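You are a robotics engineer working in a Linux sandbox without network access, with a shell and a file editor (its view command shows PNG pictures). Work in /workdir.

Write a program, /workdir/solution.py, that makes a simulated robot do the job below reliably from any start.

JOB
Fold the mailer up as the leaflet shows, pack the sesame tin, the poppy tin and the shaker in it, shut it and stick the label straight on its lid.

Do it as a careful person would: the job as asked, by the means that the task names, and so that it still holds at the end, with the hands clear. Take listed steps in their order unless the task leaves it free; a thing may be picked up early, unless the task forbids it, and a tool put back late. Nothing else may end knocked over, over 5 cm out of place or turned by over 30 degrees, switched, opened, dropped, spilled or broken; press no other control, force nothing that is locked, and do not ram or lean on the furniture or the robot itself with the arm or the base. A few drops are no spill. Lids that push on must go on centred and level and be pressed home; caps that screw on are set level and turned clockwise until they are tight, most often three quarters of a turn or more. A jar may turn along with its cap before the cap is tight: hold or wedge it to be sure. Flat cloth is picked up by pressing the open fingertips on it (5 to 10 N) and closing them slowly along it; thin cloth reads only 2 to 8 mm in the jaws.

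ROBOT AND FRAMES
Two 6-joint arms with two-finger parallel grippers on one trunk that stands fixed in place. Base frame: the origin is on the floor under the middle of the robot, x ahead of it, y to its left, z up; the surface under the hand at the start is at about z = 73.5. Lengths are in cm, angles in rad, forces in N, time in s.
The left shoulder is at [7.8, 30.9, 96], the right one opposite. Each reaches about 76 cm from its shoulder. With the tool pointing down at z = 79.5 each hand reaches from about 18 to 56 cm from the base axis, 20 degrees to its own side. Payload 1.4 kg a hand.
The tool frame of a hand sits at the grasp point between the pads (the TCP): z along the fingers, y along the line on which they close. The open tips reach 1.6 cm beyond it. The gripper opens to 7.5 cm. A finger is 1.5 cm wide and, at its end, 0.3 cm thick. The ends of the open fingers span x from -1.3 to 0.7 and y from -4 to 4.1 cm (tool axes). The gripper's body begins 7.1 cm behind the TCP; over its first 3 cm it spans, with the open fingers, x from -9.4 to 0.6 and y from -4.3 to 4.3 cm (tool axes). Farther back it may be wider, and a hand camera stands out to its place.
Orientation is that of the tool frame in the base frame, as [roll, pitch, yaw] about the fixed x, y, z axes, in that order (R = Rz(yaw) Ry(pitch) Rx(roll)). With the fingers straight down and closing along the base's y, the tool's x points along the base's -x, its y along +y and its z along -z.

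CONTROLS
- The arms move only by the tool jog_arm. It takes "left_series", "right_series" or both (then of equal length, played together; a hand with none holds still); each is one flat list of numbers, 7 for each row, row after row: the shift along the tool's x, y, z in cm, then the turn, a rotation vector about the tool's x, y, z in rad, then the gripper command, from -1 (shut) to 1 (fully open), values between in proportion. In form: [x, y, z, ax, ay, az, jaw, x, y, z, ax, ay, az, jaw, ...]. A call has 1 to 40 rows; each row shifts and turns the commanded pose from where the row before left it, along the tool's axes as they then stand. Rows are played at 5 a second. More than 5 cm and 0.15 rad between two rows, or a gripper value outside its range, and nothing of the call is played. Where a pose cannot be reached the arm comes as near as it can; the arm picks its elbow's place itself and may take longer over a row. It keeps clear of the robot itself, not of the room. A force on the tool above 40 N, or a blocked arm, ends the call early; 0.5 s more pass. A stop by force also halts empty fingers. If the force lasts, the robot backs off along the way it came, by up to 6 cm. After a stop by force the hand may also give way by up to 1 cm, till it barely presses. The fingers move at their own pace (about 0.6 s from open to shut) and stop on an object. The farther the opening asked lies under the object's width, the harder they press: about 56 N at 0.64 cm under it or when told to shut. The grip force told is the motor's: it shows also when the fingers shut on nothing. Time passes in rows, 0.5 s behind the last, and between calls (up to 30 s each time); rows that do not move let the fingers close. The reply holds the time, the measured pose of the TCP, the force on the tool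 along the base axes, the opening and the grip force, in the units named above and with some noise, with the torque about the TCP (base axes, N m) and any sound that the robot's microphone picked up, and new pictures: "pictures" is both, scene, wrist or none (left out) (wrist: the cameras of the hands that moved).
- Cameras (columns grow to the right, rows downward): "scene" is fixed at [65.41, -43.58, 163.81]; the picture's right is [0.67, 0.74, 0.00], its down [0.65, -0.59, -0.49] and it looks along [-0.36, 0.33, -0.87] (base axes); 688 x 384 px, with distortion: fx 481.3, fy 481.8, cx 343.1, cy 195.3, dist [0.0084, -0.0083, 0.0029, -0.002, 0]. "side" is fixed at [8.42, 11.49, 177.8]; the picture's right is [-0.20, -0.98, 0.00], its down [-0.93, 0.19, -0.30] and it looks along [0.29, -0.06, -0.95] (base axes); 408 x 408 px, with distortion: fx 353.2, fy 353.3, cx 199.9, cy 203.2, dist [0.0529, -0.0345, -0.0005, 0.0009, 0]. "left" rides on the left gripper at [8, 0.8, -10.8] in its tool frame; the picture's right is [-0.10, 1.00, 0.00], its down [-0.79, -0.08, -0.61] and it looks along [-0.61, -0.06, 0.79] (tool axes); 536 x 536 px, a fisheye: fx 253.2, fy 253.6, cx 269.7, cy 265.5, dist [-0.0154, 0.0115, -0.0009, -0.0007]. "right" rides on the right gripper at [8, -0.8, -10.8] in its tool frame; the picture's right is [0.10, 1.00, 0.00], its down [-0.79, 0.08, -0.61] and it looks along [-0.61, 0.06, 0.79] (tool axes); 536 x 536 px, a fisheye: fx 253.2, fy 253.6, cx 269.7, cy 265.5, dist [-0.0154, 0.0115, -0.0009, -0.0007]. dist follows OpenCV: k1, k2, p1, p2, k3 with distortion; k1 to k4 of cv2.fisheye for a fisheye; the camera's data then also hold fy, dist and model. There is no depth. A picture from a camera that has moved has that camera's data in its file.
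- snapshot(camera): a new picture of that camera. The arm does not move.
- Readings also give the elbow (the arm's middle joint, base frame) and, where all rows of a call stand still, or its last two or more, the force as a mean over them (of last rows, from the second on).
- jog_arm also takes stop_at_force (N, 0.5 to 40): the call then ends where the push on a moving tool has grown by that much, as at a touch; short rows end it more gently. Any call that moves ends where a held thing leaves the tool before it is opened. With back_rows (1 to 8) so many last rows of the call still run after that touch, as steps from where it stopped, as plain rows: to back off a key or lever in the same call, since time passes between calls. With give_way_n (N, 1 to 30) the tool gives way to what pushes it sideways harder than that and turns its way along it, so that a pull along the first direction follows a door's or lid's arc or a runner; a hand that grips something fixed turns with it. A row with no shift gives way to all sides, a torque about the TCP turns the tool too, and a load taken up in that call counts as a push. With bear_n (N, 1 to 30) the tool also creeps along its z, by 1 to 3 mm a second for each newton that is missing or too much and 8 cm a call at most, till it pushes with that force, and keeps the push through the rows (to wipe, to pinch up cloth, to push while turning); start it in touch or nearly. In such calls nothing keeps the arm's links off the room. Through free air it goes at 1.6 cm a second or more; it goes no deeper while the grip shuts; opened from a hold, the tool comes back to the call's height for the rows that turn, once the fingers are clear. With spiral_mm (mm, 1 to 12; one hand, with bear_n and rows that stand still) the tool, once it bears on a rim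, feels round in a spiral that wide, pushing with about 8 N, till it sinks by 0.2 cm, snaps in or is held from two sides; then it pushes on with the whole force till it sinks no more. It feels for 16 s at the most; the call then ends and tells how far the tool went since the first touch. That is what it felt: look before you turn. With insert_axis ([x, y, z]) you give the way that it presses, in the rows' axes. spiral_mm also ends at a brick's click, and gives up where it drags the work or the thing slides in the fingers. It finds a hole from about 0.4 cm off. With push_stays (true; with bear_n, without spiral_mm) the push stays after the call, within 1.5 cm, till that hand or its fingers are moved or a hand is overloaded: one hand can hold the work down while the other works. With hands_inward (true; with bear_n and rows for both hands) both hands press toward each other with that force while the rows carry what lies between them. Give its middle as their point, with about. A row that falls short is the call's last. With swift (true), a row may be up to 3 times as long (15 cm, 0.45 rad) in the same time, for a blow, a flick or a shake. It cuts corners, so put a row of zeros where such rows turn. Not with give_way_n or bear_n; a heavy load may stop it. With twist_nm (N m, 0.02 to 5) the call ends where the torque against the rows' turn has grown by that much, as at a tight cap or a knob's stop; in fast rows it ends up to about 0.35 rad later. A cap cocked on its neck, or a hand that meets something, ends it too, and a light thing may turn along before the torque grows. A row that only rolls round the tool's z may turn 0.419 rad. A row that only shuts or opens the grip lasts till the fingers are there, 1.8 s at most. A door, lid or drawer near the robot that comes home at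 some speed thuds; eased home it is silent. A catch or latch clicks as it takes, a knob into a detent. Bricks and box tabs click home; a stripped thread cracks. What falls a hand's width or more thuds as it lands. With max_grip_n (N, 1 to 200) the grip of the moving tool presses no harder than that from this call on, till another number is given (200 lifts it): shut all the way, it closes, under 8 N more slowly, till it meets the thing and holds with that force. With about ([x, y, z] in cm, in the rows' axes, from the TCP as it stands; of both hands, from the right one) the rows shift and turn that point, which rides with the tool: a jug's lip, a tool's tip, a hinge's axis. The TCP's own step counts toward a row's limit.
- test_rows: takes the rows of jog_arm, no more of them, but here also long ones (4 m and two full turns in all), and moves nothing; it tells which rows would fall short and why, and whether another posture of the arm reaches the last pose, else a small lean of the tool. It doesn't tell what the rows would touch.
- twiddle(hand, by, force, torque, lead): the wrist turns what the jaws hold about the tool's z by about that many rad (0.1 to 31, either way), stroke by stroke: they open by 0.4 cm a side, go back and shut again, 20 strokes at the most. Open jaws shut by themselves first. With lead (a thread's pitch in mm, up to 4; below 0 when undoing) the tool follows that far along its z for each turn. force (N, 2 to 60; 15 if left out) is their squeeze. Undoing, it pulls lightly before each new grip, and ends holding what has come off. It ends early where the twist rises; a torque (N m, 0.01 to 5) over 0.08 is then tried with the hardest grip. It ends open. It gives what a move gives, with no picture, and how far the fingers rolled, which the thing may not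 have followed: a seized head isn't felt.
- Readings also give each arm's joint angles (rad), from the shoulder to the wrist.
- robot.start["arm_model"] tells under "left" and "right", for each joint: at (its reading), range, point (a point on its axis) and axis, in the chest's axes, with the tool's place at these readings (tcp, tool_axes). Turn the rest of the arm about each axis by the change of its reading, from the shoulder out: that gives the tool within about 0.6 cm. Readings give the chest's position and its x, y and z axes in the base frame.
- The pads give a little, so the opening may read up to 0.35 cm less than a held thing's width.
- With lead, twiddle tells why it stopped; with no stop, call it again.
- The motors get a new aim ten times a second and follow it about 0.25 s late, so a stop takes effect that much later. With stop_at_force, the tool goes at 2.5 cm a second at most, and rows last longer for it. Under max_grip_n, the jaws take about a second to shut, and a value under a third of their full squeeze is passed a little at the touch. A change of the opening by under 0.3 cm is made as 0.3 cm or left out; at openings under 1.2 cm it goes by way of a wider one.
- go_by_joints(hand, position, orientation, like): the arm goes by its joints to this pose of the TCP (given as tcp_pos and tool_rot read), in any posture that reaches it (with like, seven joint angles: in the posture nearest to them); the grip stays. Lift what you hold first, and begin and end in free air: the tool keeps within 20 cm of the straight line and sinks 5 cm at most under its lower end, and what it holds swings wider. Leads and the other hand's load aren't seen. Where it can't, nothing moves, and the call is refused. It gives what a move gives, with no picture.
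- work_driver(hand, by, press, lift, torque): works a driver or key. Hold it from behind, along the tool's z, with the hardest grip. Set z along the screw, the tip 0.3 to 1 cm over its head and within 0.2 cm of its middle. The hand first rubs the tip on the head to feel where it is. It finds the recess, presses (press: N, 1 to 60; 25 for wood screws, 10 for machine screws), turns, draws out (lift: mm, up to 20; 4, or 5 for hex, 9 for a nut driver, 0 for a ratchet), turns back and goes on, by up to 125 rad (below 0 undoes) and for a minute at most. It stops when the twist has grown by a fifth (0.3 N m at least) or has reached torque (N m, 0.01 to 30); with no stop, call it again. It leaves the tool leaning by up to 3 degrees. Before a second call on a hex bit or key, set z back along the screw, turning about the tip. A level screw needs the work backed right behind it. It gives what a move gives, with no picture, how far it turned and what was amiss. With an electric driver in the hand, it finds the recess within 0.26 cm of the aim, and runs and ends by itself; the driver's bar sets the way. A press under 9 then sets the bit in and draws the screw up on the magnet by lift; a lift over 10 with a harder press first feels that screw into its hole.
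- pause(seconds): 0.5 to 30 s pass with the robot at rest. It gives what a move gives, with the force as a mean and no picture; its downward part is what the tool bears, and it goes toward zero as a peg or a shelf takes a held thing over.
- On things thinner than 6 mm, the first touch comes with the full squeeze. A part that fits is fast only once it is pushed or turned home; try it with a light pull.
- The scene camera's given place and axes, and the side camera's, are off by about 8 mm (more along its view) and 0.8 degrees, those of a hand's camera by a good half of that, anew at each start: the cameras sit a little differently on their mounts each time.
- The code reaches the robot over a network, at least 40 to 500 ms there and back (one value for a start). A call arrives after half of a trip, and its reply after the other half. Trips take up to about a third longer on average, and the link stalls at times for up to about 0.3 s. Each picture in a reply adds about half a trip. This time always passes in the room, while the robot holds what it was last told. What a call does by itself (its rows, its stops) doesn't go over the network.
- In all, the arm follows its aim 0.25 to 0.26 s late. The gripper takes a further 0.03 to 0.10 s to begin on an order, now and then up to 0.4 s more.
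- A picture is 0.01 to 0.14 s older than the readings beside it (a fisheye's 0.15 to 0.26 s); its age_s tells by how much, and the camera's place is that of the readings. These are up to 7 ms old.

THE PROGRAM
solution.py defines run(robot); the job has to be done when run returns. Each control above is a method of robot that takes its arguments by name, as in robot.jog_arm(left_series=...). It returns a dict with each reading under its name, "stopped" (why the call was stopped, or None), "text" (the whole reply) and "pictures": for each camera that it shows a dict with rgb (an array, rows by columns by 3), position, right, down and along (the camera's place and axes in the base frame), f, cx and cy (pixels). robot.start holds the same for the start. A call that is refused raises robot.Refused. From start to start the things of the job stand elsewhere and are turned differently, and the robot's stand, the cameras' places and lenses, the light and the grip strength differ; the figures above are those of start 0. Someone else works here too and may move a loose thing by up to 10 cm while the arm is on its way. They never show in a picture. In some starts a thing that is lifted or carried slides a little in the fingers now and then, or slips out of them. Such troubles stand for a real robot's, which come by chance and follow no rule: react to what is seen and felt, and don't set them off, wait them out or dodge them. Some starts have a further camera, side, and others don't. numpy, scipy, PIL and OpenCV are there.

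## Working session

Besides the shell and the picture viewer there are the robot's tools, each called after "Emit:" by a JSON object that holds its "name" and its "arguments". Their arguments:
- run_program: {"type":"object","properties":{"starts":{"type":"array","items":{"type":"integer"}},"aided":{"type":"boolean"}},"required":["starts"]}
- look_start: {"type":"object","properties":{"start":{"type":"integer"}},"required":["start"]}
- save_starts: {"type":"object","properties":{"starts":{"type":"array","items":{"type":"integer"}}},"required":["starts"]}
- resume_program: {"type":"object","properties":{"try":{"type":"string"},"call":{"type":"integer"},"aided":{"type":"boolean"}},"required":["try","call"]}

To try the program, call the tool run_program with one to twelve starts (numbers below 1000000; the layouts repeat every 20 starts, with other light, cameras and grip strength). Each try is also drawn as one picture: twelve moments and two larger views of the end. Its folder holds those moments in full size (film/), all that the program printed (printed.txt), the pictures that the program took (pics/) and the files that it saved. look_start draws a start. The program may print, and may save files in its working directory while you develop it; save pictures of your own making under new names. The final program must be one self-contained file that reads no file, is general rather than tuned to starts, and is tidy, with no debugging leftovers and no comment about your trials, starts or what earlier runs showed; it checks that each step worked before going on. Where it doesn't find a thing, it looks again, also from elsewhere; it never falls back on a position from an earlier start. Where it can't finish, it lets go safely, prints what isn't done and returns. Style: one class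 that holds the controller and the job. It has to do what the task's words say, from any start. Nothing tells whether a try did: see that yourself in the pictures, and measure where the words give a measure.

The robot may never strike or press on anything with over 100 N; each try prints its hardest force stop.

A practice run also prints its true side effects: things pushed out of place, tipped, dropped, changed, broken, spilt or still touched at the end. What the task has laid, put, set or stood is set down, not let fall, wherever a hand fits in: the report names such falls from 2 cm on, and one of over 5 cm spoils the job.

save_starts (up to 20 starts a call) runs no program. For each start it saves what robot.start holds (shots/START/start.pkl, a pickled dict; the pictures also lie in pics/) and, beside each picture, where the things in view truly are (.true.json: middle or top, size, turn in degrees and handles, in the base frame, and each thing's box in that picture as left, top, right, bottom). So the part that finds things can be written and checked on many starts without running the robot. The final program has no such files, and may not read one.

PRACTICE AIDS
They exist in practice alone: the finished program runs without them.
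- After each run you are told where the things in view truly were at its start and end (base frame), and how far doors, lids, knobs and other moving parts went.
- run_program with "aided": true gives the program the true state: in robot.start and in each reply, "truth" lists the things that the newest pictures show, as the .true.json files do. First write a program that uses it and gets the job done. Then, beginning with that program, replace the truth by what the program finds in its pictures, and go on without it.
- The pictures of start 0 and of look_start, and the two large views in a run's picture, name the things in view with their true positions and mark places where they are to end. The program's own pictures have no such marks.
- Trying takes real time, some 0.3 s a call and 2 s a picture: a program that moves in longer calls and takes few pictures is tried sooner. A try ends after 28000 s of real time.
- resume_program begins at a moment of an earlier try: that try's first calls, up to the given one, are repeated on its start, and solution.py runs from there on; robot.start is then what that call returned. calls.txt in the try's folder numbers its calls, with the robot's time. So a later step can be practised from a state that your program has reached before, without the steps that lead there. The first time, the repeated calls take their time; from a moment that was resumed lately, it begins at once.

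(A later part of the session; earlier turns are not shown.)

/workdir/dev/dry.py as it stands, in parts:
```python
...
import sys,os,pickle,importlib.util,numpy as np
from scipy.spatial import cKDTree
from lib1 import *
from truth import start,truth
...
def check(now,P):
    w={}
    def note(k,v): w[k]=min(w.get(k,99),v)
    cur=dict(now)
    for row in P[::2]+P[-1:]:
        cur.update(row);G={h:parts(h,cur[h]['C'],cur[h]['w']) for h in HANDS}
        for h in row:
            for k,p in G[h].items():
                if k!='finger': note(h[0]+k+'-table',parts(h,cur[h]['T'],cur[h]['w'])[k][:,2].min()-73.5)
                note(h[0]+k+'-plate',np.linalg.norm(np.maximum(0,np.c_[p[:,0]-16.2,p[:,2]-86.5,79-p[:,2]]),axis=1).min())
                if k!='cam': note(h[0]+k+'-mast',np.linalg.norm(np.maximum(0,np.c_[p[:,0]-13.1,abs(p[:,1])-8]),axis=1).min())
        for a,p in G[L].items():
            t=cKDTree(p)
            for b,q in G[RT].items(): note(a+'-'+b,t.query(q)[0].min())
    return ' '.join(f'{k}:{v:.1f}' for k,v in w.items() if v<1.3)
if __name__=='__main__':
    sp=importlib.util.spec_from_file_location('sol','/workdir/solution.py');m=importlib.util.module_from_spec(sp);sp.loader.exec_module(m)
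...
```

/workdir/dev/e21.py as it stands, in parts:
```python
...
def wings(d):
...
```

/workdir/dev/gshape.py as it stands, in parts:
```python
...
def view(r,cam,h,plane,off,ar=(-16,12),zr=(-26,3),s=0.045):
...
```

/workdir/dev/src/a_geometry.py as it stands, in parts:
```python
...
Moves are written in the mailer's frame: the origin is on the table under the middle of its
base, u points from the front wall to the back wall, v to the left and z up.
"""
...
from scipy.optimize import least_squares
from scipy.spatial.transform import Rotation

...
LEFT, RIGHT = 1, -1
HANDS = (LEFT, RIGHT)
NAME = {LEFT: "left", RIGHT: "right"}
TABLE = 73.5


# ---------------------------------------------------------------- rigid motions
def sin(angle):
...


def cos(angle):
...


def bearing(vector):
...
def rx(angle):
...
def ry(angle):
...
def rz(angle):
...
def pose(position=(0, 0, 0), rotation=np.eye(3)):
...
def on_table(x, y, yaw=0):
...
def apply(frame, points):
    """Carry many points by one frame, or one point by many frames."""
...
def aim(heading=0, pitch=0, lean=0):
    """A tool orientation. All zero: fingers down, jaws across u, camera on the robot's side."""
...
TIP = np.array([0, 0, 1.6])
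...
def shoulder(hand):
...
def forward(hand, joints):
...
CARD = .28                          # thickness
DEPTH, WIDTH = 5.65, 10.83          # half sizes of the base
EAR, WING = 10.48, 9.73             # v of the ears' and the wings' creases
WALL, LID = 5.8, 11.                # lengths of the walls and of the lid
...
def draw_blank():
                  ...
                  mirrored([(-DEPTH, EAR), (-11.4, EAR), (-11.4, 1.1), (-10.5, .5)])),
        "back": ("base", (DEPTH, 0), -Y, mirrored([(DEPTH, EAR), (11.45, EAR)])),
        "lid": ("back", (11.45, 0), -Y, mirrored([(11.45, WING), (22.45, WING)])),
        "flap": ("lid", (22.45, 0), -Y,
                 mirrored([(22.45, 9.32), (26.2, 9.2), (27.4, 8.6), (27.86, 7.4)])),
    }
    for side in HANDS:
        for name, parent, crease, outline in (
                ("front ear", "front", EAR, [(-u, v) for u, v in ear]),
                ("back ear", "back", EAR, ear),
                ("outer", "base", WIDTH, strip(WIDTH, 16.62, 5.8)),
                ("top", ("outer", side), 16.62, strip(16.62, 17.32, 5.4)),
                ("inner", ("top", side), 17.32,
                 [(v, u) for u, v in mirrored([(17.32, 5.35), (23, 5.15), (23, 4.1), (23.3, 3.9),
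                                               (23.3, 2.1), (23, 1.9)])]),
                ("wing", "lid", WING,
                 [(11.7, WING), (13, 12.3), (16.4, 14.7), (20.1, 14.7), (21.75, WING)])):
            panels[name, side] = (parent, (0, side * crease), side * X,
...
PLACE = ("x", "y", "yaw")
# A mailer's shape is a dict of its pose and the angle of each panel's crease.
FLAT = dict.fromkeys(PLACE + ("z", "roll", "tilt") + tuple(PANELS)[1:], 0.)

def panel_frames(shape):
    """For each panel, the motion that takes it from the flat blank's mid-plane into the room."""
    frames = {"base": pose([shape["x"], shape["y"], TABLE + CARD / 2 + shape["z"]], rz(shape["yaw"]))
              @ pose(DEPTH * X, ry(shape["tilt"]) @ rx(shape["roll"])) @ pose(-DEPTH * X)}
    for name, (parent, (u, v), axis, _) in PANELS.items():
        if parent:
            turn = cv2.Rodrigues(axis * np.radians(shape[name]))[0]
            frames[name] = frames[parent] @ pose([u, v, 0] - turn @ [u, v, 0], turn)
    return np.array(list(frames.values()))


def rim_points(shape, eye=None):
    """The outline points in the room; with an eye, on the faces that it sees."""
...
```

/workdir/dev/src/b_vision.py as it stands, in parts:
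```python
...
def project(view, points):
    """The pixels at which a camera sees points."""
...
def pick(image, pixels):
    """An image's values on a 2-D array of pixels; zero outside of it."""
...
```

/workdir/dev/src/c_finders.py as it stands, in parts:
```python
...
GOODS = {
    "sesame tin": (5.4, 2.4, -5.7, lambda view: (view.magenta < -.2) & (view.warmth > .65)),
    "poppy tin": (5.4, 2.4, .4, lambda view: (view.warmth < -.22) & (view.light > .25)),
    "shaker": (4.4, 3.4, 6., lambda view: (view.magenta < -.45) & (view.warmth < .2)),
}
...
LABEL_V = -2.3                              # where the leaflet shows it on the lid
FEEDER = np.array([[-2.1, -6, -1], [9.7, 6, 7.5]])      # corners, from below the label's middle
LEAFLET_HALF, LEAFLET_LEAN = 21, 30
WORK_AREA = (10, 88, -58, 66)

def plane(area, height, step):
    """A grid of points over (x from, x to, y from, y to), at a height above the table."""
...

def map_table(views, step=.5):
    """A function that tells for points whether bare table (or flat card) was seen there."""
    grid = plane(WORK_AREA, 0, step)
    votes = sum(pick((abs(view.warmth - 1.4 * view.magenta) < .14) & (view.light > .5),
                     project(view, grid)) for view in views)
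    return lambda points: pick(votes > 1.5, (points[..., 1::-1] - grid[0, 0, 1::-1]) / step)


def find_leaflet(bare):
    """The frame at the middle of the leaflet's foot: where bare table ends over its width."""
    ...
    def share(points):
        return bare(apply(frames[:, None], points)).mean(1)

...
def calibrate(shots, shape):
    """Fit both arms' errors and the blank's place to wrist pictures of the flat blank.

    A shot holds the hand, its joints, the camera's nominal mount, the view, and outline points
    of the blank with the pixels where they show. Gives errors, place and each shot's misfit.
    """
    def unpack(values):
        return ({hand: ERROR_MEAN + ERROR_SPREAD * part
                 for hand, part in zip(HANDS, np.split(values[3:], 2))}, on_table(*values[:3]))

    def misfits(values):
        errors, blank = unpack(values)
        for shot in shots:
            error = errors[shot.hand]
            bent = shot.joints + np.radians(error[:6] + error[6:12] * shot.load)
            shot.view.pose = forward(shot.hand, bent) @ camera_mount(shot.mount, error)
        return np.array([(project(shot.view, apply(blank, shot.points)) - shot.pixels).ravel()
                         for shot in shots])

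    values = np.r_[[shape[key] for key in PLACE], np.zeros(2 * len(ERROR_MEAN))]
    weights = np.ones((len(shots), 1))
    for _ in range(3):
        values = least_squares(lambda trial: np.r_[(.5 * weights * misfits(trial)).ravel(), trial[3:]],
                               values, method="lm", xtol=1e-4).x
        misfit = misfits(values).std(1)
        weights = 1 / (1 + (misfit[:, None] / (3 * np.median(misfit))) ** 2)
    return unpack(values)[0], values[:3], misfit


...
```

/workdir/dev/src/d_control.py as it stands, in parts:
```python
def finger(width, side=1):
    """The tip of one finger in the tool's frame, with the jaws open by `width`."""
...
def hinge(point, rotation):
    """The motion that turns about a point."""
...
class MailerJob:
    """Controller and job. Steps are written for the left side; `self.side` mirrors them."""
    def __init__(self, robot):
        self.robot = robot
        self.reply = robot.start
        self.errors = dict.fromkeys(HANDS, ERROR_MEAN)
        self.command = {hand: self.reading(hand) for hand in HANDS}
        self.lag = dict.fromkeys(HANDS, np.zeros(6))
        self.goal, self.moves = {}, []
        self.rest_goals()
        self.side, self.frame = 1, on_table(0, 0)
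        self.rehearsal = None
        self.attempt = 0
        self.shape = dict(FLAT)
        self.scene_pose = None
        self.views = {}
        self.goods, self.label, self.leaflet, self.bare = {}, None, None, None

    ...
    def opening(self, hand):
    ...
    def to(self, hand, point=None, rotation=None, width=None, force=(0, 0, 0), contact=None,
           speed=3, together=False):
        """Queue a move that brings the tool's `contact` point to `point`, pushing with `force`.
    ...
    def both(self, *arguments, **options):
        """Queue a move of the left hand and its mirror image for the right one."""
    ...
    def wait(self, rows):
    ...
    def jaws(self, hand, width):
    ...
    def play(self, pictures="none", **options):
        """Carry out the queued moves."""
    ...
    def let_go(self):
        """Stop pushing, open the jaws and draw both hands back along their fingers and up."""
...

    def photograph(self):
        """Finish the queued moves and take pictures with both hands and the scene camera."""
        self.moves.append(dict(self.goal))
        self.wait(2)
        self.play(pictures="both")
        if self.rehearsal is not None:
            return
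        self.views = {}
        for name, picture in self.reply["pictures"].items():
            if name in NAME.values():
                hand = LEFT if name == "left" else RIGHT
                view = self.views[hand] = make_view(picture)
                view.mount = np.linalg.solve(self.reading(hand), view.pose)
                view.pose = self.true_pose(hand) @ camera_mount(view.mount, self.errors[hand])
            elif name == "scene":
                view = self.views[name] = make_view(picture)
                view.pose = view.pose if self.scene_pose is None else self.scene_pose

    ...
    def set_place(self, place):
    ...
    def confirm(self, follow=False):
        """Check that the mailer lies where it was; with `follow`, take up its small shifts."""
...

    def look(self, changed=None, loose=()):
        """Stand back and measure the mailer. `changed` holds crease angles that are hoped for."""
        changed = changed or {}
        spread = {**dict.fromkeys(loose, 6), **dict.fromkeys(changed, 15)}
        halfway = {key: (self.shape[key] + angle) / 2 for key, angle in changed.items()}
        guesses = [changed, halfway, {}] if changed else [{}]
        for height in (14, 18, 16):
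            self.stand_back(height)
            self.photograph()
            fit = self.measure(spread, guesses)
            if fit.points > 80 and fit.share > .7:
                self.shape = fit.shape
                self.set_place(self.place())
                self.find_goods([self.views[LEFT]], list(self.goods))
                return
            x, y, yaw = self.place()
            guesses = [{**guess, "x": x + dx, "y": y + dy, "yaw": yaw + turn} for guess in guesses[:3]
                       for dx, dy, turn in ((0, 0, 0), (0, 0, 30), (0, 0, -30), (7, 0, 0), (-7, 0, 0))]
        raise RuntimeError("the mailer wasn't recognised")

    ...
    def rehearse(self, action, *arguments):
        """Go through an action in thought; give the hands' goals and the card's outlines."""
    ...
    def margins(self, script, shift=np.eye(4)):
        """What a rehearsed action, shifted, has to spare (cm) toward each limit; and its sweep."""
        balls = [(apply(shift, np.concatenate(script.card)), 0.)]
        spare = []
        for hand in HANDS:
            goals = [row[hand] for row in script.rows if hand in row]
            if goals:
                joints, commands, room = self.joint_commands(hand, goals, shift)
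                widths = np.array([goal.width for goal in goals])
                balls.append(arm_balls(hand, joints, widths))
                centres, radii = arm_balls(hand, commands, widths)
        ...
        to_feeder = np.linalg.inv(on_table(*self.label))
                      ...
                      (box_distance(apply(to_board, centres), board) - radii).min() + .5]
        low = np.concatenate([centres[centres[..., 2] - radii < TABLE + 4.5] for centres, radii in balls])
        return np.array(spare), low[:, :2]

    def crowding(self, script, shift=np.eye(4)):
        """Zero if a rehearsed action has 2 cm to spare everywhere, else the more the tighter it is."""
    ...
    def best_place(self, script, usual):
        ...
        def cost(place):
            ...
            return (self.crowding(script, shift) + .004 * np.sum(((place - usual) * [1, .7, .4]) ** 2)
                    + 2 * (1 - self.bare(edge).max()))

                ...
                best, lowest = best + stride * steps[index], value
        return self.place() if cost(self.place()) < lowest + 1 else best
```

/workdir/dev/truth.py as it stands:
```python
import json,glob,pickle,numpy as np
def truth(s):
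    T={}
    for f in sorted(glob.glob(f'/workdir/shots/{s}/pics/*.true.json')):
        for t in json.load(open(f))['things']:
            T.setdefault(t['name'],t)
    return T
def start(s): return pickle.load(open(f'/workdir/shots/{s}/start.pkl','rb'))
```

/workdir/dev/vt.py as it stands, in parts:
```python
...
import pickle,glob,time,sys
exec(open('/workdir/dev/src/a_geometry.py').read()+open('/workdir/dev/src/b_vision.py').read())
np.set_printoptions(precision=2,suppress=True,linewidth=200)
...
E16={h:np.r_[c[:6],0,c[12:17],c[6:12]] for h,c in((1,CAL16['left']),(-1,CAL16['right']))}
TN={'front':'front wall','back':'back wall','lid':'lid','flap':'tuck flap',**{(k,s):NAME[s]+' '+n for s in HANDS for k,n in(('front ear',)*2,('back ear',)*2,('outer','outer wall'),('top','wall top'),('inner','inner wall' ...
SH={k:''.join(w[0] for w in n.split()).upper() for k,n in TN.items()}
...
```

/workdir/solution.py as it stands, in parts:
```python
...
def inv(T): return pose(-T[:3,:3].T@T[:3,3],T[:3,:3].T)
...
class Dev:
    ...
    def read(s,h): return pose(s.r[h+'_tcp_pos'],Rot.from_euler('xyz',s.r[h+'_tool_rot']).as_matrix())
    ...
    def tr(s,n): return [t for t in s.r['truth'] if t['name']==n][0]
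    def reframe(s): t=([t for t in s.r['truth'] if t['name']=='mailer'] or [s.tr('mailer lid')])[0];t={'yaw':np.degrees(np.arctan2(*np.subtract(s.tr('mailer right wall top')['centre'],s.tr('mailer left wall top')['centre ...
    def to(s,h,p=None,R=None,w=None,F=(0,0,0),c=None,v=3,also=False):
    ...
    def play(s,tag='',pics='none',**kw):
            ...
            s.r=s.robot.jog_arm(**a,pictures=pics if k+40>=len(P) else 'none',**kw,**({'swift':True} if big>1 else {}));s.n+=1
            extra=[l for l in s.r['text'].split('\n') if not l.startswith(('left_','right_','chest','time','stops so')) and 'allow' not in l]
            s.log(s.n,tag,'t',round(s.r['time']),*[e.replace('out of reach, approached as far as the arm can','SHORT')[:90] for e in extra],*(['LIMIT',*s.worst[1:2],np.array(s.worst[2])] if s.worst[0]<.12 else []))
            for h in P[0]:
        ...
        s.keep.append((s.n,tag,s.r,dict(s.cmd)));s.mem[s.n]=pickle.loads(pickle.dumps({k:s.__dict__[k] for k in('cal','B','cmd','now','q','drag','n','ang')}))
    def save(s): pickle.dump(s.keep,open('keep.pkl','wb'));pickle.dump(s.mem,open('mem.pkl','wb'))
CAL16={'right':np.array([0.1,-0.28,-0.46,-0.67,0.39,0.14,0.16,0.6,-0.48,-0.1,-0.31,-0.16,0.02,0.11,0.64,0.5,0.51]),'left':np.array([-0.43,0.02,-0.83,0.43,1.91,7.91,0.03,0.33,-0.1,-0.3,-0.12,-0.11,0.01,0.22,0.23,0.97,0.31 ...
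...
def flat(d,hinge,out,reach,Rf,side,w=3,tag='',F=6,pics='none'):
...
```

```bash
cd /workdir/dev/src
python3 - <<'E'
p='d_control.py';s=open(p).read()
s=s.replace('''        low = np.concatenate([centres[centres[..., 2] - radii < TABLE + 4.5] for centres, radii in balls])
        return np.array(spare), low[:, :2]
''','''        return np.array(spare), balls
''').replace('''    def look(self, changed=None, loose=()):
        """Stand back and measure the mailer. `changed` holds crease angles that are hoped for."""
        changed = changed or {}
        spread = {**dict.fromkeys(loose, 6), **dict.fromkeys(changed, 15)}
        halfway = {key: (self.shape[key] + angle) / 2 for key, angle in changed.items()}
        guesses = [changed, halfway, {}] if changed else [{}]
''','''    def look(self, changed=None, likely=True):
        """Stand back and measure the mailer. `changed` holds crease angles that are hoped for."""
        changed = changed or {}
        spread = {**dict.fromkeys(self.loose, 4), **dict.fromkeys(changed, 15)}
        halfway = {key: (self.shape[key] + angle) / 2 for key, angle in changed.items()}
        guesses = [changed, halfway, {}][::1 if likely else -1] if changed else [{}]
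''').replace('''        self.shape = dict(FLAT)
''','''        self.shape, self.loose = dict(FLAT), ()
''').replace('''        return self.place() if cost(self.place()) < lowest + 1 else best
''','''        return lowest, self.place() if cost(self.place()) < lowest + 1 else best
''')
open(p,'w').write(s)
p='a_geometry.py';s=open(p).read()
s=s.replace('from scipy.spatial.transform','from scipy.spatial import cKDTree\nfrom scipy.spatial.transform').replace('TABLE = 73.5\n','TABLE = 73.5\nATTEMPTS = 5\n')
open(p,'w').write(s)
E
cat > e_job.py <<'E'
    def make_room(self, usual, action, *arguments):
        """Bring the mailer to where an action has room, and clear the containers out of its way."""
        side = self.side
        for _ in range(3):
            script = self.rehearse(action, *arguments)
            place = self.best_place(script, usual)[1]
            balls = self.margins(script, on_table(*place) @ np.linalg.inv(script.frame))[1]
            there, self.side = np.allclose(place, self.place()), 1
            if not there:
                balls += self.margins(self.rehearse(self.carry, place))[1]
            swept = cKDTree(np.concatenate([centres[centres[..., 2] - radii < TABLE + 4.5][:, :2]
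                                            for centres, radii in balls]))
            for name in sorted(self.goods, key=lambda name: -self.goods[name][1]):
                if swept.query(self.goods[name])[0] < 5:
                    self.set_aside(name, swept)
            if not there:
                self.carry(place)
                self.look()
            self.side = side
            if there:
                return

    def stage(self, what, action, usual, hoped, side=1, felt=False):
        """Repeat an action till the creases in `hoped` {crease: (usual angle, least)} are folded.

        With `felt`, the action's own checks have to pass as well.
        """
        for self.attempt in range(ATTEMPTS):
            self.side = side
            passed = self.guarded(what, self.make_room, usual, action) and self.guarded(what, action)
            self.side = 1
            self.look({crease: angle for crease, (angle, _) in hoped.items()}, passed)
            if (passed or not felt) and all(self.shape[key] >= least for key, (_, least) in hoped.items()):
                return
        raise RuntimeError(f"could not {what}")

    def guarded(self, what, action, *arguments):
        """Do an action and tell whether it went through; if not, let go."""
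        try:
            action(*arguments)
            self.play()
        except RuntimeError as trouble:
            print(f"While trying to {what}: {trouble}")
            self.let_go()
            return False
        return True

    # ------------------------------------------------------------ moving the mailer

    def carry(self, place):
        """Take the mailer to another place on the table, in the way that its state allows."""
        start = self.place()
        count = int(np.linalg.norm((place - start) * [1, 1, .45]) / 4) + 1
        path = np.linspace(start, place, count + 1)[1:]
        if self.shape["lid"] > 70:
            self.turn_box(path)
        elif self.shape["front"] > 70:
            self.hold_front(-2.5, 0)
            for stop in path:
                self.set_place(stop)
                self.to(RIGHT, [-DEPTH, -2.5, 3.2], aim(90, 25), speed=1)
                self.play()
            self.release_front(-2.5)
        else:
            self.slide_blank(path)

    def slide_blank(self, path):
        spot, grip = np.array([np.clip(31 - self.shape["x"], -1, 4.5), 12.5, CARD]), aim(-60, 12)
        self.both(spot + [0, 3, 11], grip, 0, contact=TIP)
        self.both(spot + 2.5 * Z)
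        self.confirm()
        self.both(spot, speed=.6)
        self.both(force=-5 * Z)
        for stop in path:
            before = np.linalg.inv(on_table(*stop)) @ self.frame
            self.set_place(stop)
            for self.side in (RIGHT, LEFT):
                mirror = np.array([1, self.side, 1])
                way = spot - apply(before, spot * mirror) * mirror
                self.to(LEFT, spot, grip, force=-5 * Z + 2.5 * way / max(np.linalg.norm(way), .5),
                        speed=.8, together=self.side == LEFT)
            self.play()
        self.both(force=-Z)
        self.both(spot + 2 * Z)
        self.both(spot + [0, 3, 11])

    def turn_box(self, path):
        grip, spot = ry(-12) @ aim(-90, 30), np.array([0, 11.4, 3])
        self.both([0, 14, 10], grip, 6, contact=TIP)
        self.both(spot + 2 * Y)
        self.both(spot, force=-4 * Y, speed=.7)
        for stop in path:
            self.set_place(stop)
            self.both(spot, grip, force=-4 * Y, speed=1)
        self.both(spot + 2 * Y)
        self.both([-3, 15, 10])

    def hold_front(self, v, push, pitch=25, height=3):
        """The right hand pinches the standing front wall and presses the box on the table."""
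        spot, grip = np.array([-DEPTH, v, height]), aim(90, pitch)
        self.to(RIGHT, [-7, -14, 11], grip, 4.5, contact=TIP)
        self.to(RIGHT, spot - 6 * grip[:, 2])
        self.confirm()
        self.to(RIGHT, spot, speed=2)
        self.jaws(RIGHT, 0)
        self.to(RIGHT, force=-push * Z)
        self.play()
        self.require(self.opening(RIGHT) > .1, "the front wall was missed")

    def release_front(self, v):
        self.to(RIGHT)
        self.jaws(RIGHT, 3)
        self.to(RIGHT, [-DEPTH, v - 2, 9.5])
        self.to(RIGHT, [-6, -17, 13], aim(50, 15))

    # ------------------------------------------------------------ folding the tray
    # Card springs back to about half the angle it was bent to, so creases are folded too far.

    def fold_back_ear(self):
        """One hand pins the blank; the other lifts the ear by its edge and lays it right over."""
        crease, reach, pin = np.array([8, EAR, 0]), 5.32, np.array([8, -5, CARD])
        edge = crease + reach * Y
        self.to(RIGHT, pin + 10 * Z, aim(0, 10, 15), 0, contact=TIP)
        self.to(LEFT, edge + Y + 8 * Z, aim(0, 0, -8), 4, contact=finger(4), together=True)
        self.to(RIGHT, pin + 2 * Z)
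        self.to(LEFT, edge + Y + 2 * Z, together=True)
        self.confirm()
        self.to(RIGHT, pin, speed=.6)
        self.to(RIGHT, force=-16 * Z)
        if self.angle("back ear") < 14:
            push = 8 + min(self.attempt, 3)
            self.to(LEFT, edge + .8 * Y, speed=.5)
            self.to(LEFT, force=-3 * Z)
            self.to(LEFT, edge, force=-3 * Z - 2 * Y, speed=.4)
            self.to(LEFT, force=-5 * Z - push * Y)
            self.to(RIGHT, force=-16 * Z + .3 * push * Y, together=True)
            self.play()
            self.to(LEFT, force=-2 * Z - push * Y)
            self.to(LEFT, force=-push * Y)
            for share in np.linspace(0, 1, 19)[1:]:
                turn = rx(46 * (.6 * share + .4 * share ** 2))
                self.to(LEFT, crease + reach * turn @ Y, force=turn @ [0, push * (.3 * share - 1), .7 + share])
            self.to(LEFT, crease + (reach + .7) * turn @ Y)
            self.to(RIGHT, force=-16 * Z, together=True)
            self.to(LEFT, edge + 1.5 * Y + 3 * Z)
            self.play()

        def under_ear(angle):
            return crease + CARD * Z + rx(angle) @ [0, reach - 1.3, -.3]

        self.to(LEFT, edge + .8 * Y + .2 * Z, aim(0, 3, -28), 3, contact=finger(3))
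        self.to(LEFT, edge - .6 * Y + .3 * Z, speed=1)
        for angle in range(20, 180, 20):
            self.to(LEFT, under_ear(angle), aim(0, 3, np.interp(angle, [20, 100], [-28, -12])),
                    force=2 * rx(angle) @ Z)
        self.to(LEFT, under_ear(180), force=-2 * Z)
        self.to(LEFT, force=-6 * Z)
        self.wait(5)
        for angle in (150, 120, 90, 70):
            self.to(LEFT, under_ear(angle) + .3 * Z)
        self.to(LEFT, crease + 3 * Y + 9 * Z)
        self.to(RIGHT)
        self.to(RIGHT, pin + 10 * Z)

    def raise_walls(self):
        """Twist the back wall up by its ear, tip the base up by it, and bend the front wall over."""
        home, back = self.place(), np.array([DEPTH, 0, CARD / 2])
        start, spot = self.shape["back"], np.array([8.45, EAR, 2.44])

        def twist(angle, up=0, **options):
            # The hand needs more room toward the trunk as it tilts, and the lid leaves it more.
            if angle > start:
                self.set_place(home + max(0, 34 - home[0]) * np.clip(angle / 35 - .4, 0, 1) * X)
            else:
                self.set_place(home)
            self.to(LEFT, apply(hinge(back, ry(-angle)), spot) + up * Z, aim(0, angle + 2 * up - 21),
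                    contact=TIP, **options)

        self.to(LEFT, apply(hinge(back, ry(-start)), spot) + [-1, 0, 9], aim(0, start - 5), 4, contact=TIP)
        twist(start, 5)
        self.confirm()
        twist(start)
        self.jaws(LEFT, 0)
        self.play()
        self.require(self.opening(LEFT) > .1, "the back ear was missed")
        for angle in np.linspace(start, 80, 6)[1:]:
            twist(angle, force=-angle / 12 * Z)
        self.wait(25)
        for angle in (60, 45, 30, 15, 0):
            twist(angle)
        twist(0, force=-2 * Z)
        tilt = 39
        self.photograph()
        if self.rehearsal is None:
            self.shape = self.measure({"tilt": 10}, [{"tilt": tilt, "back": 0}]).shape
            self.set_place(self.place())
            tilt = self.shape["tilt"]
            self.require(25 < tilt < 60, "the base didn't tip up")

        def edge(tip):
            return apply(hinge(back, ry(tip)), [-11.4, 2.5, CARD / 2])

        def bend(tip, angle, **options):
            crease = apply(hinge(back, ry(tip)), [-DEPTH, 2.5, CARD / 2])
            self.to(RIGHT, crease + 3.6 * ry(angle) @ -X, ry(angle - 90) @ aim(90, 35), contact=TIP, **options)

        self.to(RIGHT, [-4, -14, 18], aim(60, 25), 6, contact=finger(6))
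        self.to(RIGHT, edge(tilt) + [-1.2, 0, 2.5], aim(90, 35))
        self.to(RIGHT, edge(tilt) + [-1.2, 0, -2.2], speed=2)
        for tip in np.linspace(tilt, 72, 4):
            self.to(RIGHT, edge(tip) - 2.2 * Z, speed=1.2)
        self.wait(2)
        self.to(RIGHT, edge(72) + [.3, 0, -2.3], width=0, contact=TIP)
        self.wait(3)
        self.play()
        self.require(self.opening(RIGHT) > .1, "the front wall was missed")
        self.jaws(LEFT, 3)
        self.to(LEFT, [10, 11, 9], aim(0, -8))
        self.to(LEFT, [9, 24, 14], aim(0, 10))
        bend(85, 95, force=[2, 0, -7])
        bend(97, 105, force=[4, 0, -10])
        self.wait(24)
        for tip, angle in ((70, 88), (45, 85), (22, 85)):
            bend(tip, angle)
        bend(0, 88, force=-3 * Z)
        bend(0, 110, force=-8 * Z)
        self.wait(5)
        bend(0, 80)
        self.jaws(RIGHT, 4.5)
        self.to(RIGHT, [-6.5, 0, 9.5])
        self.to(RIGHT, [-4, -15, 13], aim(50, 15))

    def crease_front(self):
        """One hand rolls the front wall down onto the base and the other presses it nearly flat."""
        crease, grip = np.array([-DEPTH, 0, CARD / 2]), aim(90, 35)

        def bend(angle, radius=3.6, **options):
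            self.to(RIGHT, crease + 2.5 * Y - radius * ry(angle) @ X, ry(angle - 90) @ grip,
                    contact=TIP, **options)

        def press(angle, push=0, slant=0, gap=0):
            self.to(LEFT, crease + ry(angle) @ [-4.3, 9, -.35 - gap], aim(-25, 14, -13), 0,
                    force=-push * ry(-slant) @ Z, contact=TIP, speed=2)

        over = crease + [-4.6 * cos(self.shape["front"]), 2.5, 9]
        self.to(RIGHT, over - 4 * Y, grip, 5, contact=TIP)
        self.confirm()
        self.to(RIGHT, over - 6.2 * Z, speed=2)
        self.wait(1)
        bend(85, width=0)
        self.wait(3)
        self.confirm(follow=True)
        self.require(self.opening(RIGHT) > .1, "the front wall was missed")
        for angle in (90, 110, 125, 139):
            bend(angle, force=-angle / 14 * Z)
        press(135, gap=5)
        press(135, gap=1)
        press(135)
        press(137, 14, 18)
        bend(139, force=-2 * Z, together=True)
        self.play()
        press(143, 18, 15)
        bend(139, width=2.5, together=True)
        self.wait(1)
        bend(132, 7.5)
        self.to(RIGHT, [-3, -8, 12], aim(90, 25))
        press(152, 24, 10)
        self.wait(15)
        press(135, 10, 20)
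        press(115, 5, 30)
        press(95, gap=.5)
        press(85, gap=2)
        self.to(LEFT, [-8, 15, 10], aim(-45, 15))

    def sweep_front_ear(self):
        """The outer finger swings the ear in, and the jaws squeeze it against the front wall."""
        def go(point, width, **options):
            self.to(LEFT, point, aim(-90, 38), width, contact=finger(width), **options)

        def behind_ear(angle):
            return np.array([-DEPTH, EAR, 3]) + rz(-angle) @ [-.6, 3.6, 0]

        go(behind_ear(-35) + 7 * Z, 0)
        go(behind_ear(-35), 0)
        for angle in (0, 25, 50, 75, 100, 120):
            go(behind_ear(angle), max(0, behind_ear(angle)[0] + 6.6), force=rz(-angle) @ X, speed=1.2)
        go([-3.2, 7.4, 3], 2.8, speed=1)
        go([-5.4, 7, 3], 0)
        self.wait(4)
        self.play()
        self.require(.38 < self.opening(LEFT) < 1, "a front ear didn't fold")

    def fold_front_ears(self):
        self.hold_front(-5, 3)
        self.confirm(follow=True)
        self.sweep_front_ear()
        self.to(LEFT, force=-3 * Z)
        self.jaws(RIGHT, 3)
        self.to(RIGHT, [-DEPTH, -8, 9])
        self.side = -self.side
        self.sweep_front_ear()
        self.wait(10)
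        for self.side in HANDS:
            self.to(LEFT, [-3.3, 9, 3], width=5.5, contact=TIP)
            self.wait(2)
            self.to(LEFT, [-3.5, 12.5, 3.5])
            self.to(LEFT, [-4, 16, 11])

    def lift_side_flap(self):
        """Rock the box onto the flap, which then stays off the table enough for a fingertip."""
        crease, spot = np.array([0, WIDTH, 0]), np.array([-DEPTH, 5, 2.6])
        self.side = -self.side
        self.hold_front(-spot[1], 0, 5, spot[2])
        self.side = -self.side
        top = 47 + 3 * self.attempt
        for share in (1, 2, 3, 2, 1, 0):
            rock = hinge(crease, rx(-top * share / 3))
            self.to(LEFT, apply(rock, spot), rock[:3, :3] @ aim(-90, 5), force=-2 * Z)
            self.wait(12 * (share == 3))
            if self.rehearsal is not None:
                self.rehearsal.card.append(apply(self.frame @ rock @ np.linalg.inv(self.frame),
                                                 rim_points(self.shape)[::3]))
        self.jaws(LEFT, 3)
        self.to(LEFT, spot + 7 * Z)

    def roll_side_wall(self):
        """Raise the side flap, roll it over the ears and push its tabs into their slots."""
        if self.shape["top", -self.side] > 60:
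            self.to(RIGHT, [-1, -10.5, 10], aim(0, 30), 4, contact=TIP)
            self.confirm()
            self.to(RIGHT, [0, -10.5, 3], speed=2)
            self.jaws(RIGHT, 0)
            self.to(RIGHT, force=-8 * Z)
        else:
            self.stand_back_wall_up()
        self.confirm(follow=True)
        self.require(self.opening(RIGHT) > .1, "the box wasn't held")

        def inner_finger(point, width, lean, pitch=30, **options):
            self.to(LEFT, point, aim(0, pitch, -lean), width, contact=finger(width, -1), **options)

        def outer_finger(v, height, width, lean, **options):
            self.to(LEFT, [0, v, height], aim(0, 30, -lean), width, contact=finger(width), **options)

        foot, top = np.array([0, WIDTH, CARD / 2]), np.array([0, WIDTH, 5.93])
        inner_finger(foot + 19 * rx(42) @ Y, 0, 22, 10)
        inner_finger(foot + 13.3 * rx(7) @ Y, 0, 22, 10)
        inner_finger(foot + 11.2 * rx(8) @ Y, 0, 28, 10, speed=1)
        for angle in (20, 35, 50, 65, 80, 88):
            inner_finger(foot + np.interp(angle, [10, 65], [11, 9.2]) * rx(angle) @ Y,
                         np.interp(angle, [40, 80], [0, 6.5]), np.interp(angle, [10, 50], [28, 45]),
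                         np.interp(angle, [10, 50], [10, 30]), force=-angle / 50 * Y, speed=1.2)
        self.wait(3)
        for angle in range(15, 91, 15):
            turn = rx(86 + angle)
            inner_finger(top + 3.4 * turn @ Y, 6.5, 45, force=(1.5 + angle / 90) * turn @ Z, speed=.8)
        outer_finger(11.2, 3.3, 4.8, 40)
        for height, width, lean in ((3.1, 3.8, 28), (2.6, 3.4, 14), (1.9, 3.2, 0)):
            outer_finger(11.1, height, width, lean, force=-Z)
        self.wait(3)
        outer_finger(11, 1.9, 1.6, 0)
        self.to(LEFT, [0, 10.5, 1.9], width=0, contact=TIP)
        self.wait(2)
        self.play()
        clicks = self.reply["text"].count("click")
        self.wait(2)
        self.to(LEFT, [0, 10.5, 1], force=-18 * Z, speed=.2)
        self.wait(2)
        self.play(max_grip_n=6)
        clicks += self.reply["text"].count("click")
        self.to(LEFT)
        self.jaws(LEFT, 3)
        self.to(LEFT, [-1, 10.5, 10])
        self.play(max_grip_n=200)
        self.require(clicks, "the tabs didn't click")
        self.to(RIGHT)
        self.jaws(RIGHT, 3)
        self.to(RIGHT, [-1, -10.5, 10], aim(0, 35))

    def stand_back_wall_up(self):
        """The right hand pinches its back ear and holds the back wall upright by it."""
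        back, start = np.array([DEPTH, 0, CARD / 2]), self.shape["back"]
        spot = np.array([7.85, -EAR, 2.54])
        self.to(RIGHT, apply(hinge(back, ry(-start)), spot) + [-1, 0, 7], aim(0, start - 26), 4, contact=TIP)
        self.confirm()
        for angle in np.linspace(start, 88, 5):
            self.to(RIGHT, apply(hinge(back, ry(-angle)), spot), aim(0, angle - 34),
                    force=(start - angle) / 6 * Z)
            if angle == start:
                self.jaws(RIGHT, 0)
        self.shape["back"] = 88

    # ------------------------------------------------------------ the containers

    def reach_for(self, spot, grip):
        self.frame = on_table(*spot)
        self.to(LEFT, 11 * Z, grip, 7.5, contact=-.4 * X)
        self.to(LEFT, 2.1 * Z, speed=2)

    def best_grip(self, name, spot, pitches):
        """The left hand's orientation that has most room at a container's spot, with its cost."""
        card = cKDTree(rim_points(self.shape))
        options = []
        for pitch in pitches:
            for turn in (0, 20, -20, 40, -40):
                grip = aim(bearing(spot - shoulder(LEFT)[:2]) + turn, pitch)
                script = self.rehearse(self.reach_for, spot, grip)
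                centres, radii = self.margins(script)[1][1]
                gaps = [(card.query(centres)[0] - radii).min()]
                gaps += [(np.linalg.norm(centres - [*place, TABLE + 2], axis=-1) - radii).min() - 2.8
                         for other, place in self.goods.items() if other != name]
                cost = self.crowding(script) + np.sum(np.maximum(1.5 - np.array(gaps), 0) ** 2)
                options.append((cost + .005 * (abs(turn) + pitch), grip))
        return min(options, key=lambda option: option[0])

    def pick_up(self, name, grip, height):
        """The left hand takes a container by its sides and lifts it."""
        diameter, spot = GOODS[name][0], self.goods[name]
        self.frame = on_table(*spot)
        self.to(LEFT, 12 * Z, grip, 7.5, contact=-.4 * X)
        self.to(LEFT, 7 * Z)
        self.photograph()
        if self.rehearsal is None:
            self.require(self.find_goods([self.views[LEFT]], [name]), f"the {name} is gone")
            self.require(np.linalg.norm(self.goods[name] - spot) < 2.5, f"the {name} has moved")
        self.frame = on_table(*self.goods[name])
        self.to(LEFT, 6 * Z)
        self.to(LEFT, 2.1 * Z, speed=1.5)
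        self.jaws(LEFT, diameter - 1.5)
        self.to(LEFT, (2.1 + height) * Z, speed=2)
        self.check_held(name)

    def check_held(self, name):
        self.play()
        self.require(abs(self.opening(LEFT) - GOODS[name][0]) < .8, f"the {name} isn't in the hand")

    def set_aside(self, name, swept):
        """Stand a container on a free spot to the left, from where it can be packed."""
        diameter, start = GOODS[name][0], self.goods[name]
        others = np.array([place for other, place in self.goods.items() if other != name] + [(0, 0)])
        spots = plane((30, 57, 24, 55), 0, 1.5).reshape(-1, 3)
        rim = np.array([[4 * cos(angle), 4 * sin(angle), 0] for angle in range(0, 360, 45)])
        on_bare_table, spots = self.bare(spots[:, None] + rim).min(1) > .5, spots[:, :2]
        free = on_bare_table & (cKDTree(others).query(spots)[0] > 10) & (swept.query(spots)[0] > 5)
        self.require(free.any(), f"there is no free spot for the {name}")
        spot = min(spots[free], key=lambda spot: abs(spot[1] - 50) + .3 * abs(spot[0] - start[0]))
        grip = self.best_grip(name, start, (20, 30, 38, 45))[1]
        passes_others = cKDTree(np.linspace(start, spot, 20)).query(others)[0].min() < 9
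        height = 4.3 if passes_others else 1.5
        self.pick_up(name, grip, height)
        self.frame = on_table(*spot, bearing(spot - shoulder(LEFT)[:2]) - bearing(grip[:, 2]))
        self.to(LEFT, (2.1 + height) * Z, grip, speed=2)
        self.to(LEFT, 2.1 * Z, speed=1)
        self.check_held(name)
        self.jaws(LEFT, diameter + 2)
        self.to(LEFT, 12 * Z)
        self.goods[name] = spot
        self.look()

    def pack(self, name):
        """Stand a container in its place in the box."""
        diameter, _, v, _ = GOODS[name]
        cost, grip = self.best_grip(name, self.goods[name], (20,))
        if cost > 2:
            self.set_aside(name, cKDTree(rim_points(self.shape)[:, :2]))
            grip = self.best_grip(name, self.goods[name], (20,))[1]
        self.pick_up(name, grip, 7)
        self.set_place(self.place())
        self.to(LEFT, [-4, 20, 10], ry(-10) @ aim(-90, 20))
        self.to(LEFT, [-1, v, 10])
        self.confirm(follow=True)
        self.check_held(name)
        self.to(LEFT, [.1, v, 8])
        self.to(LEFT, [.1, v, 4], speed=2)
        self.to(LEFT, [.1, v, 2.7], speed=.7)
        self.check_held(name)
        self.jaws(LEFT, diameter + .7)
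        self.to(LEFT, [.1, v, 9])
        self.to(LEFT, [-2, v, 11])
        self.to(LEFT, [-4, 22, 12])

    def pack_all(self):
        for name in GOODS:
            for self.attempt in range(ATTEMPTS):
                packed = self.guarded(f"pack the {name}", self.pack, name)
                self.look()
                if packed:
                    del self.goods[name]
                    break
            self.require(name not in self.goods, f"could not pack the {name}")

    # ------------------------------------------------------------ the lid

    def sweep_wing(self, grip, height):
        """One finger swings a wing in, and the jaws squeeze it against the standing lid."""
        def go(point, width, **options):
            self.to(LEFT, point, grip, width, contact=finger(width, -np.sign(grip[0, 1])), **options)

        def behind_wing(angle):
            lead = np.interp(angle, [0, 15, 60, 110], [0, 1.2, .8, 0])
            return np.array([DEPTH - lead, WING, height]) + rz(angle) @ [.6, 3.7, 0]

        go(behind_wing(-35) + 5 * Y, 0)
        go(behind_wing(-35), 0, speed=2)
        for angle in (0, 15, 45, 75, 100, 120):
            go(behind_wing(angle), max(0, 6.7 - behind_wing(angle)[0]), force=-2.3 * rz(angle) @ X, speed=1.2)
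        go([3.3, 7, height], 2.9, speed=1)
        go([5.4, 6.8, height], 0)
        self.wait(4)
        self.play()
        self.require(.38 < self.opening(LEFT) < 1, "a wing didn't fold")

    def crease_lid(self):
        """Fold both wings and the tuck flap in, and bend the lid forward."""
        grip, crease = aim(90, -48), np.array([DEPTH, 0, WALL + CARD / 2])
        self.hold_front(-2, 16)
        self.confirm(follow=True)
        self.to(LEFT, [-2, 23, 12], aim(0, 10), 0, contact=TIP)
        self.to(LEFT, [6, 20, 11], ry(-10) @ aim(90, -35))
        self.sweep_wing(grip, 11.3)
        self.to(LEFT, force=-10 * Z)
        self.jaws(RIGHT, 3)
        self.to(RIGHT, [-DEPTH, -5, 9])
        self.to(RIGHT, [-4, -20, 14], aim(90, 40), 0)
        self.confirm(follow=True)
        self.to(RIGHT, [7, -21, 15], aim(90, 50))
        self.side = RIGHT
        self.sweep_wing(aim(-90, 60), 13.5)
        self.side = LEFT
        self.wait(20)
        self.to(RIGHT, [4, -8.5, 13.5], width=5.5, contact=TIP)
        self.wait(2)
        self.to(RIGHT, [4, -13, 14])
        self.crease_flap(crease + LID * Z - 2 * Y)

        def bend(angle, spot=(-.25, 7, 5.36), **options):
            self.to(LEFT, crease + ry(-angle) @ spot, ry(-angle) @ grip, contact=TIP, **options)

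        for angle in np.linspace(0, 63, 5)[1:]:
            bend(angle, force=-(4 + angle / 15) * Z)
        self.wait(16)
        bend(50, force=-2 * Z)
        bend(32, force=-2 * Z)
        bend(32, (-1.5, 8.5, 5.8), width=5)
        self.wait(2)
        bend(32, (-1.5, 14, 8))
        self.to(LEFT, [1, 19, 15], ry(-15) @ aim(70, -25))

    def crease_flap(self, crease):
        """The right hand twists the tuck flap forward, then one finger pushes it on to the wings."""
        grip = aim(90, 45)
        self.to(RIGHT, [DEPTH, -13, 20], grip, 4)
        self.to(RIGHT, crease + 3 * Z)
        self.jaws(RIGHT, 0)
        self.play()
        self.require(self.opening(RIGHT) > .1, "the tuck flap was missed")
        for angle in (20, 45, 68):
            self.to(RIGHT, crease + 3 * ry(-angle) @ Z, ry(-angle) @ grip)
        self.wait(4)
        self.to(RIGHT, crease + ry(-58) @ [.2, 0, 3.2], width=3, contact=finger(3, -1))
        self.to(RIGHT, crease + ry(-55) @ [.2, 0, 4.3])
        for angle in (70, 85, 100, 118):
            self.to(RIGHT, crease + ry(-angle) @ [.2, 0, 4.3], width=4.5, contact=finger(4.5, -1),
                    force=-6 * ry(-angle) @ X, speed=.8)
        self.wait(10)
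        for angle in (100, 70):
            self.to(RIGHT, crease + ry(-angle) @ [.8, 0, 4.3])
        self.to(RIGHT, crease + ry(-68) @ [0, -5, 9])
        self.to(RIGHT, [-9, -16, 15], ry(-20) @ aim(90, 40), contact=TIP)

    def shut(self):
        """With the left hand as a backstop, one finger tucks the flap in and the other presses the lid."""
        crease, grip = np.array([DEPTH, 0, WALL + CARD / 2]), aim(90, 28)
        lid, flap = self.shape["lid"], self.shape["flap"]

        def on_flap(lid, flap, lean, width, push, up=0, **options):
            point = crease + LID * ry(-lid) @ Z + ry(-lid - flap) @ [CARD / 2, 0, 4] + up * Z
            self.to(RIGHT, point, ry(-lean) @ grip, width, force=push * ry(-lid - flap) @ [-1, 0, .2],
                    contact=finger(width), **options)

        def on_lid(lid, lean, width, push):
            self.to(RIGHT, crease + ry(-lid) @ [CARD / 2, 0, 7.2], ry(-lean) @ grip, width,
                    force=-push * Z, contact=finger(width, -1), speed=.45)

        self.to(LEFT, [8, 17, 13], aim(-60, 35), 0, contact=TIP)
        self.to(RIGHT, [-5, -14, 19], ry(-20) @ aim(70, 28), 6.5, contact=finger(6.5), together=True)
        self.to(LEFT, [10, 8, 12], aim(-90, 45))
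        on_flap(lid, flap, 20, 6.5, 0, 4, together=True)
        self.confirm()
        on_flap(lid, flap, 20, 6.5, 0, 1)
        on_flap((lid + 50) / 2, flap + 4, 20, 6.5, 1, speed=.7)
        on_flap(50, 72, 20, 6.5, 1.5, speed=.7)
        self.to(LEFT, [9, 0, 8])
        self.to(LEFT, [8.5, 0, 3.5])
        self.to(LEFT, [7, 0, 3.2], speed=.6)
        self.play()
        for angle, lean, push in ((85, 22, 3), (100, 25, 4.5), (116, 28, 6.5)):
            on_flap(52, angle, lean, 6, push, speed=.4)
            self.to(LEFT, force=(1.5 - push) * X, together=True)
        self.play()
        on_flap(60, 116, 30, 5.4, 6.5, speed=.4)
        on_flap(68, 116, 32, 4.6, 6.5, speed=.4)
        self.play()
        on_lid(70, 16, 5.5, 3)
        self.to(LEFT, together=True)
        on_lid(76, 14, 6.5, 3)
        on_lid(90, 14, 6.5, 12)
        self.wait(12)
        self.to(LEFT, [9, 1, 5])
        self.to(LEFT, [8, 12, 12])
        self.to(RIGHT)
        self.to(RIGHT, [-3, 0, 16])

    # ------------------------------------------------------------ the label

    def take_label(self, grip):
        """Scoop up the end of the label that overhangs the feeder, pinch it and peel it off."""
        self.frame = on_table(*self.label) @ pose(FEEDER[1, 2] * Z)
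        self.to(RIGHT, [-7, 0, 6], grip, 4, contact=finger(4))
        self.to(RIGHT, [-6.5, 0, -1.2])
        self.to(RIGHT, [-4, 0, -1.2], speed=.6)
        self.to(RIGHT, [-3, 0, .5], speed=.4)
        self.to(RIGHT, [-3, 0, .6], width=2, contact=finger(2))
        self.to(RIGHT, [-3, 0, .8], width=0, contact=TIP)
        self.wait(4)
        self.to(RIGHT, [-2.6, 0, 3], speed=.5)
        self.to(RIGHT, [-.5, 0, 6], speed=.5)
        self.to(RIGHT, [-.5, 0, 9], speed=.7)

    def lay_label(self, grip):
        """Lay the label down from its far end, hold it there, let go and press it on all over."""
        def hold_at(slope, up=0, **options):
            self.to(RIGHT, [5.1, LABEL_V, 5.85 + up] - 7.8 * ry(slope) @ X, grip, 0, contact=TIP, **options)

        def dab(u, v):
            self.to(LEFT, [u, LABEL_V + v, 7.3], aim(-100, 45), 0, contact=TIP)
            self.to(LEFT, [u, LABEL_V + v, 6], speed=.7)
            self.to(LEFT, force=-7 * Z)
            self.wait(2)

        def lift(u, v):
            self.to(LEFT)
            self.to(LEFT, [u, LABEL_V + v, 7.3])

        self.set_place(self.place())
        hold_at(51, 3)
        self.to(LEFT, [4, 12, 11], aim(-100, 45), 0, contact=TIP, together=True)
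        self.confirm(follow=True)
        hold_at(51, .6, speed=.6)
        hold_at(51, -.2, speed=.2)
        self.wait(2)
        for slope in (40, 30, 20, 12):
            hold_at(slope, speed=.4)
        dab(3.6, 0)
        lift(3.6, 0)
        dab(1.8, .7)
        self.to(RIGHT, [5.1, LABEL_V, 5.85] - 7.8 * ry(12) @ X, width=1.5, contact=finger(1.5))
        self.wait(4)
        self.to(RIGHT, [-7, LABEL_V, 7.2], speed=.4)
        self.to(RIGHT, [-10, -14, 13], aim(0, 20))
        lift(1.8, .7)
        for u in (0, -1.9, -3.7, 1.9, 3.7):
            for v in (-1.8, 1.8):
                dab(u, v)
                lift(u, v)
        self.to(LEFT, [2, 8, 13])

    def stick_label(self):
        options = []
        for heading in (90, -90):
            for pitch in (0, -10, -20):
                grip = ry(-45) @ aim(heading, pitch)
                options.append((self.crowding(self.rehearse(self.take_label, grip))
                                + self.best_place(self.rehearse(self.lay_label, grip), (44, 6, 30))[0], grip))
        grip = min(options, key=lambda option: option[0])[1]
        self.make_room((44, 6, 30), self.lay_label, grip)
        self.take_label(grip)
        self.lay_label(grip)

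    # ------------------------------------------------------------ the job

    def steps(self):
        """The job, as a list of calls."""
        ears = [("back ear", side) for side in HANDS]
        return [
            (self.survey,),
            *[(self.stage, "fold a back ear", self.fold_back_ear, (33, 3, 0), {ear: (88, 70)}, ear[1])
              for ear in ears],
            (self.stage, "raise the walls", self.raise_walls, (33, 3, 0),
             {"back": (42, 25), "front": (52, 30), "tilt": (0, -99)}),
            (self.stage, "crease the front wall", self.crease_front, (35, 4, 0),
             {"front": (82, 70), "back": (40, 0)}),
            (self.stage, "fold the front ears", self.fold_front_ears, (40, 8, 0),
             {("front ear", side): (90, 60) for side in HANDS}, LEFT, True),
            *[(self.stage, "lift a side flap", self.lift_side_flap, (40, 8, 0),
               {("outer", side): (19, 12), "back": (40, 0)}, side) for side in HANDS],
            *[(self.stage, "roll a side wall", self.roll_side_wall, (42, 8, 0),
               {**{(panel, side): (90, 60) for panel in ("outer", "top", "inner")},
                "back": (89, 75), "front": (89, 75)}, side, True) for side in HANDS],
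            (self.pack_all,),
            (self.stage, "crease the lid", self.crease_lid, (41, 6, 0),
             {"lid": (32, 20), "flap": (64, 45), **{("wing", side): (102, 60) for side in HANDS}}),
            (self.stage, "shut the lid", self.shut, (41, 6, 0), {"lid": (90, 78), "flap": (88, 70)}),
            (self.stick_label,),
            (self.look,),
        ]

    def run(self):
        try:
            for step, *arguments in self.steps():
                step(*arguments)
        except RuntimeError as trouble:
            print(f"The job is not done: {trouble}")


def run(robot):
    MailerJob(robot).run()
E
python3 - <<'E'
p='a_geometry.py';s=open(p).read()
s=s.replace('''            turn = cv2.Rodrigues(axis * np.radians(shape[name]))[0]
''','''            angle = shape[name] + shape["tilt"] * (name == "back")
            turn = cv2.Rodrigues(axis * np.radians(angle))[0]
''').replace('''# A mailer's shape is a dict of its pose and the angle of each panel's crease.
''','''# A mailer's shape is a dict of its pose and the angle of each panel's crease. "tilt" lifts the
# base about the back crease and leaves the back wall as it stands.
''')
open(p,'w').write(s)
E
cd ..
cat > harness.py <<'E'


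# ======== practice harness ========
import pickle,time,traceback,base64,zlib
np.set_printoptions(precision=1,suppress=True,linewidth=220)
TN={'front':'front wall','back':'back wall','lid':'lid','flap':'tuck flap',**{(k,s):NAME[s]+' '+n for s in HANDS for k,n in(('front ear',)*2,('back ear',)*2,('outer','outer wall'),('top','wall top'),('inner','inner wall'),('wing','lid wing'))}}
SH={k:''.join(w[0] for w in n.split()).upper() for k,n in TN.items()}
class Dev(MailerJob):
    def __init__(s,robot):
        super().__init__(robot);s.n=0;s.k=0;s.tr={};s._f=open('log.txt','w');s._keep=[];s._mem={};s._t=time.time()
        s.note(robot.start)
    def log(s,*a): print(*a,file=s._f,flush=True)
    def note(s,r):
        A={}
        for t in r.get('truth') or []:
            if t['name']=='mailer': A['M']=(*t['centre'][:2],(t['yaw']+270)%360-180,t['tilt'])
            elif 'now' in t: A[''.join(w[0] for w in t['name'].split()[1:]).upper()]=int(round(t['now']))
            elif 'centre' in t: A[t['name'].replace(' ','')[:6]]=(*t['centre'],*([t['yaw']+90] if 'label' in t['name'] else []),t['tilt'])
        o=[f'{k}={v}'.replace(' ','').replace('.0,',',').replace('.0)',')') for k,v in sorted(A.items()) if np.max(abs(np.subtract(s.tr.get('_'+k,0),v)))>(1.5 if np.isscalar(v) else .15) and not s.tr.update({'_'+k:v})];s.tr.update(A);s.fresh=set(A);return o
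    def send(s,series,**k):
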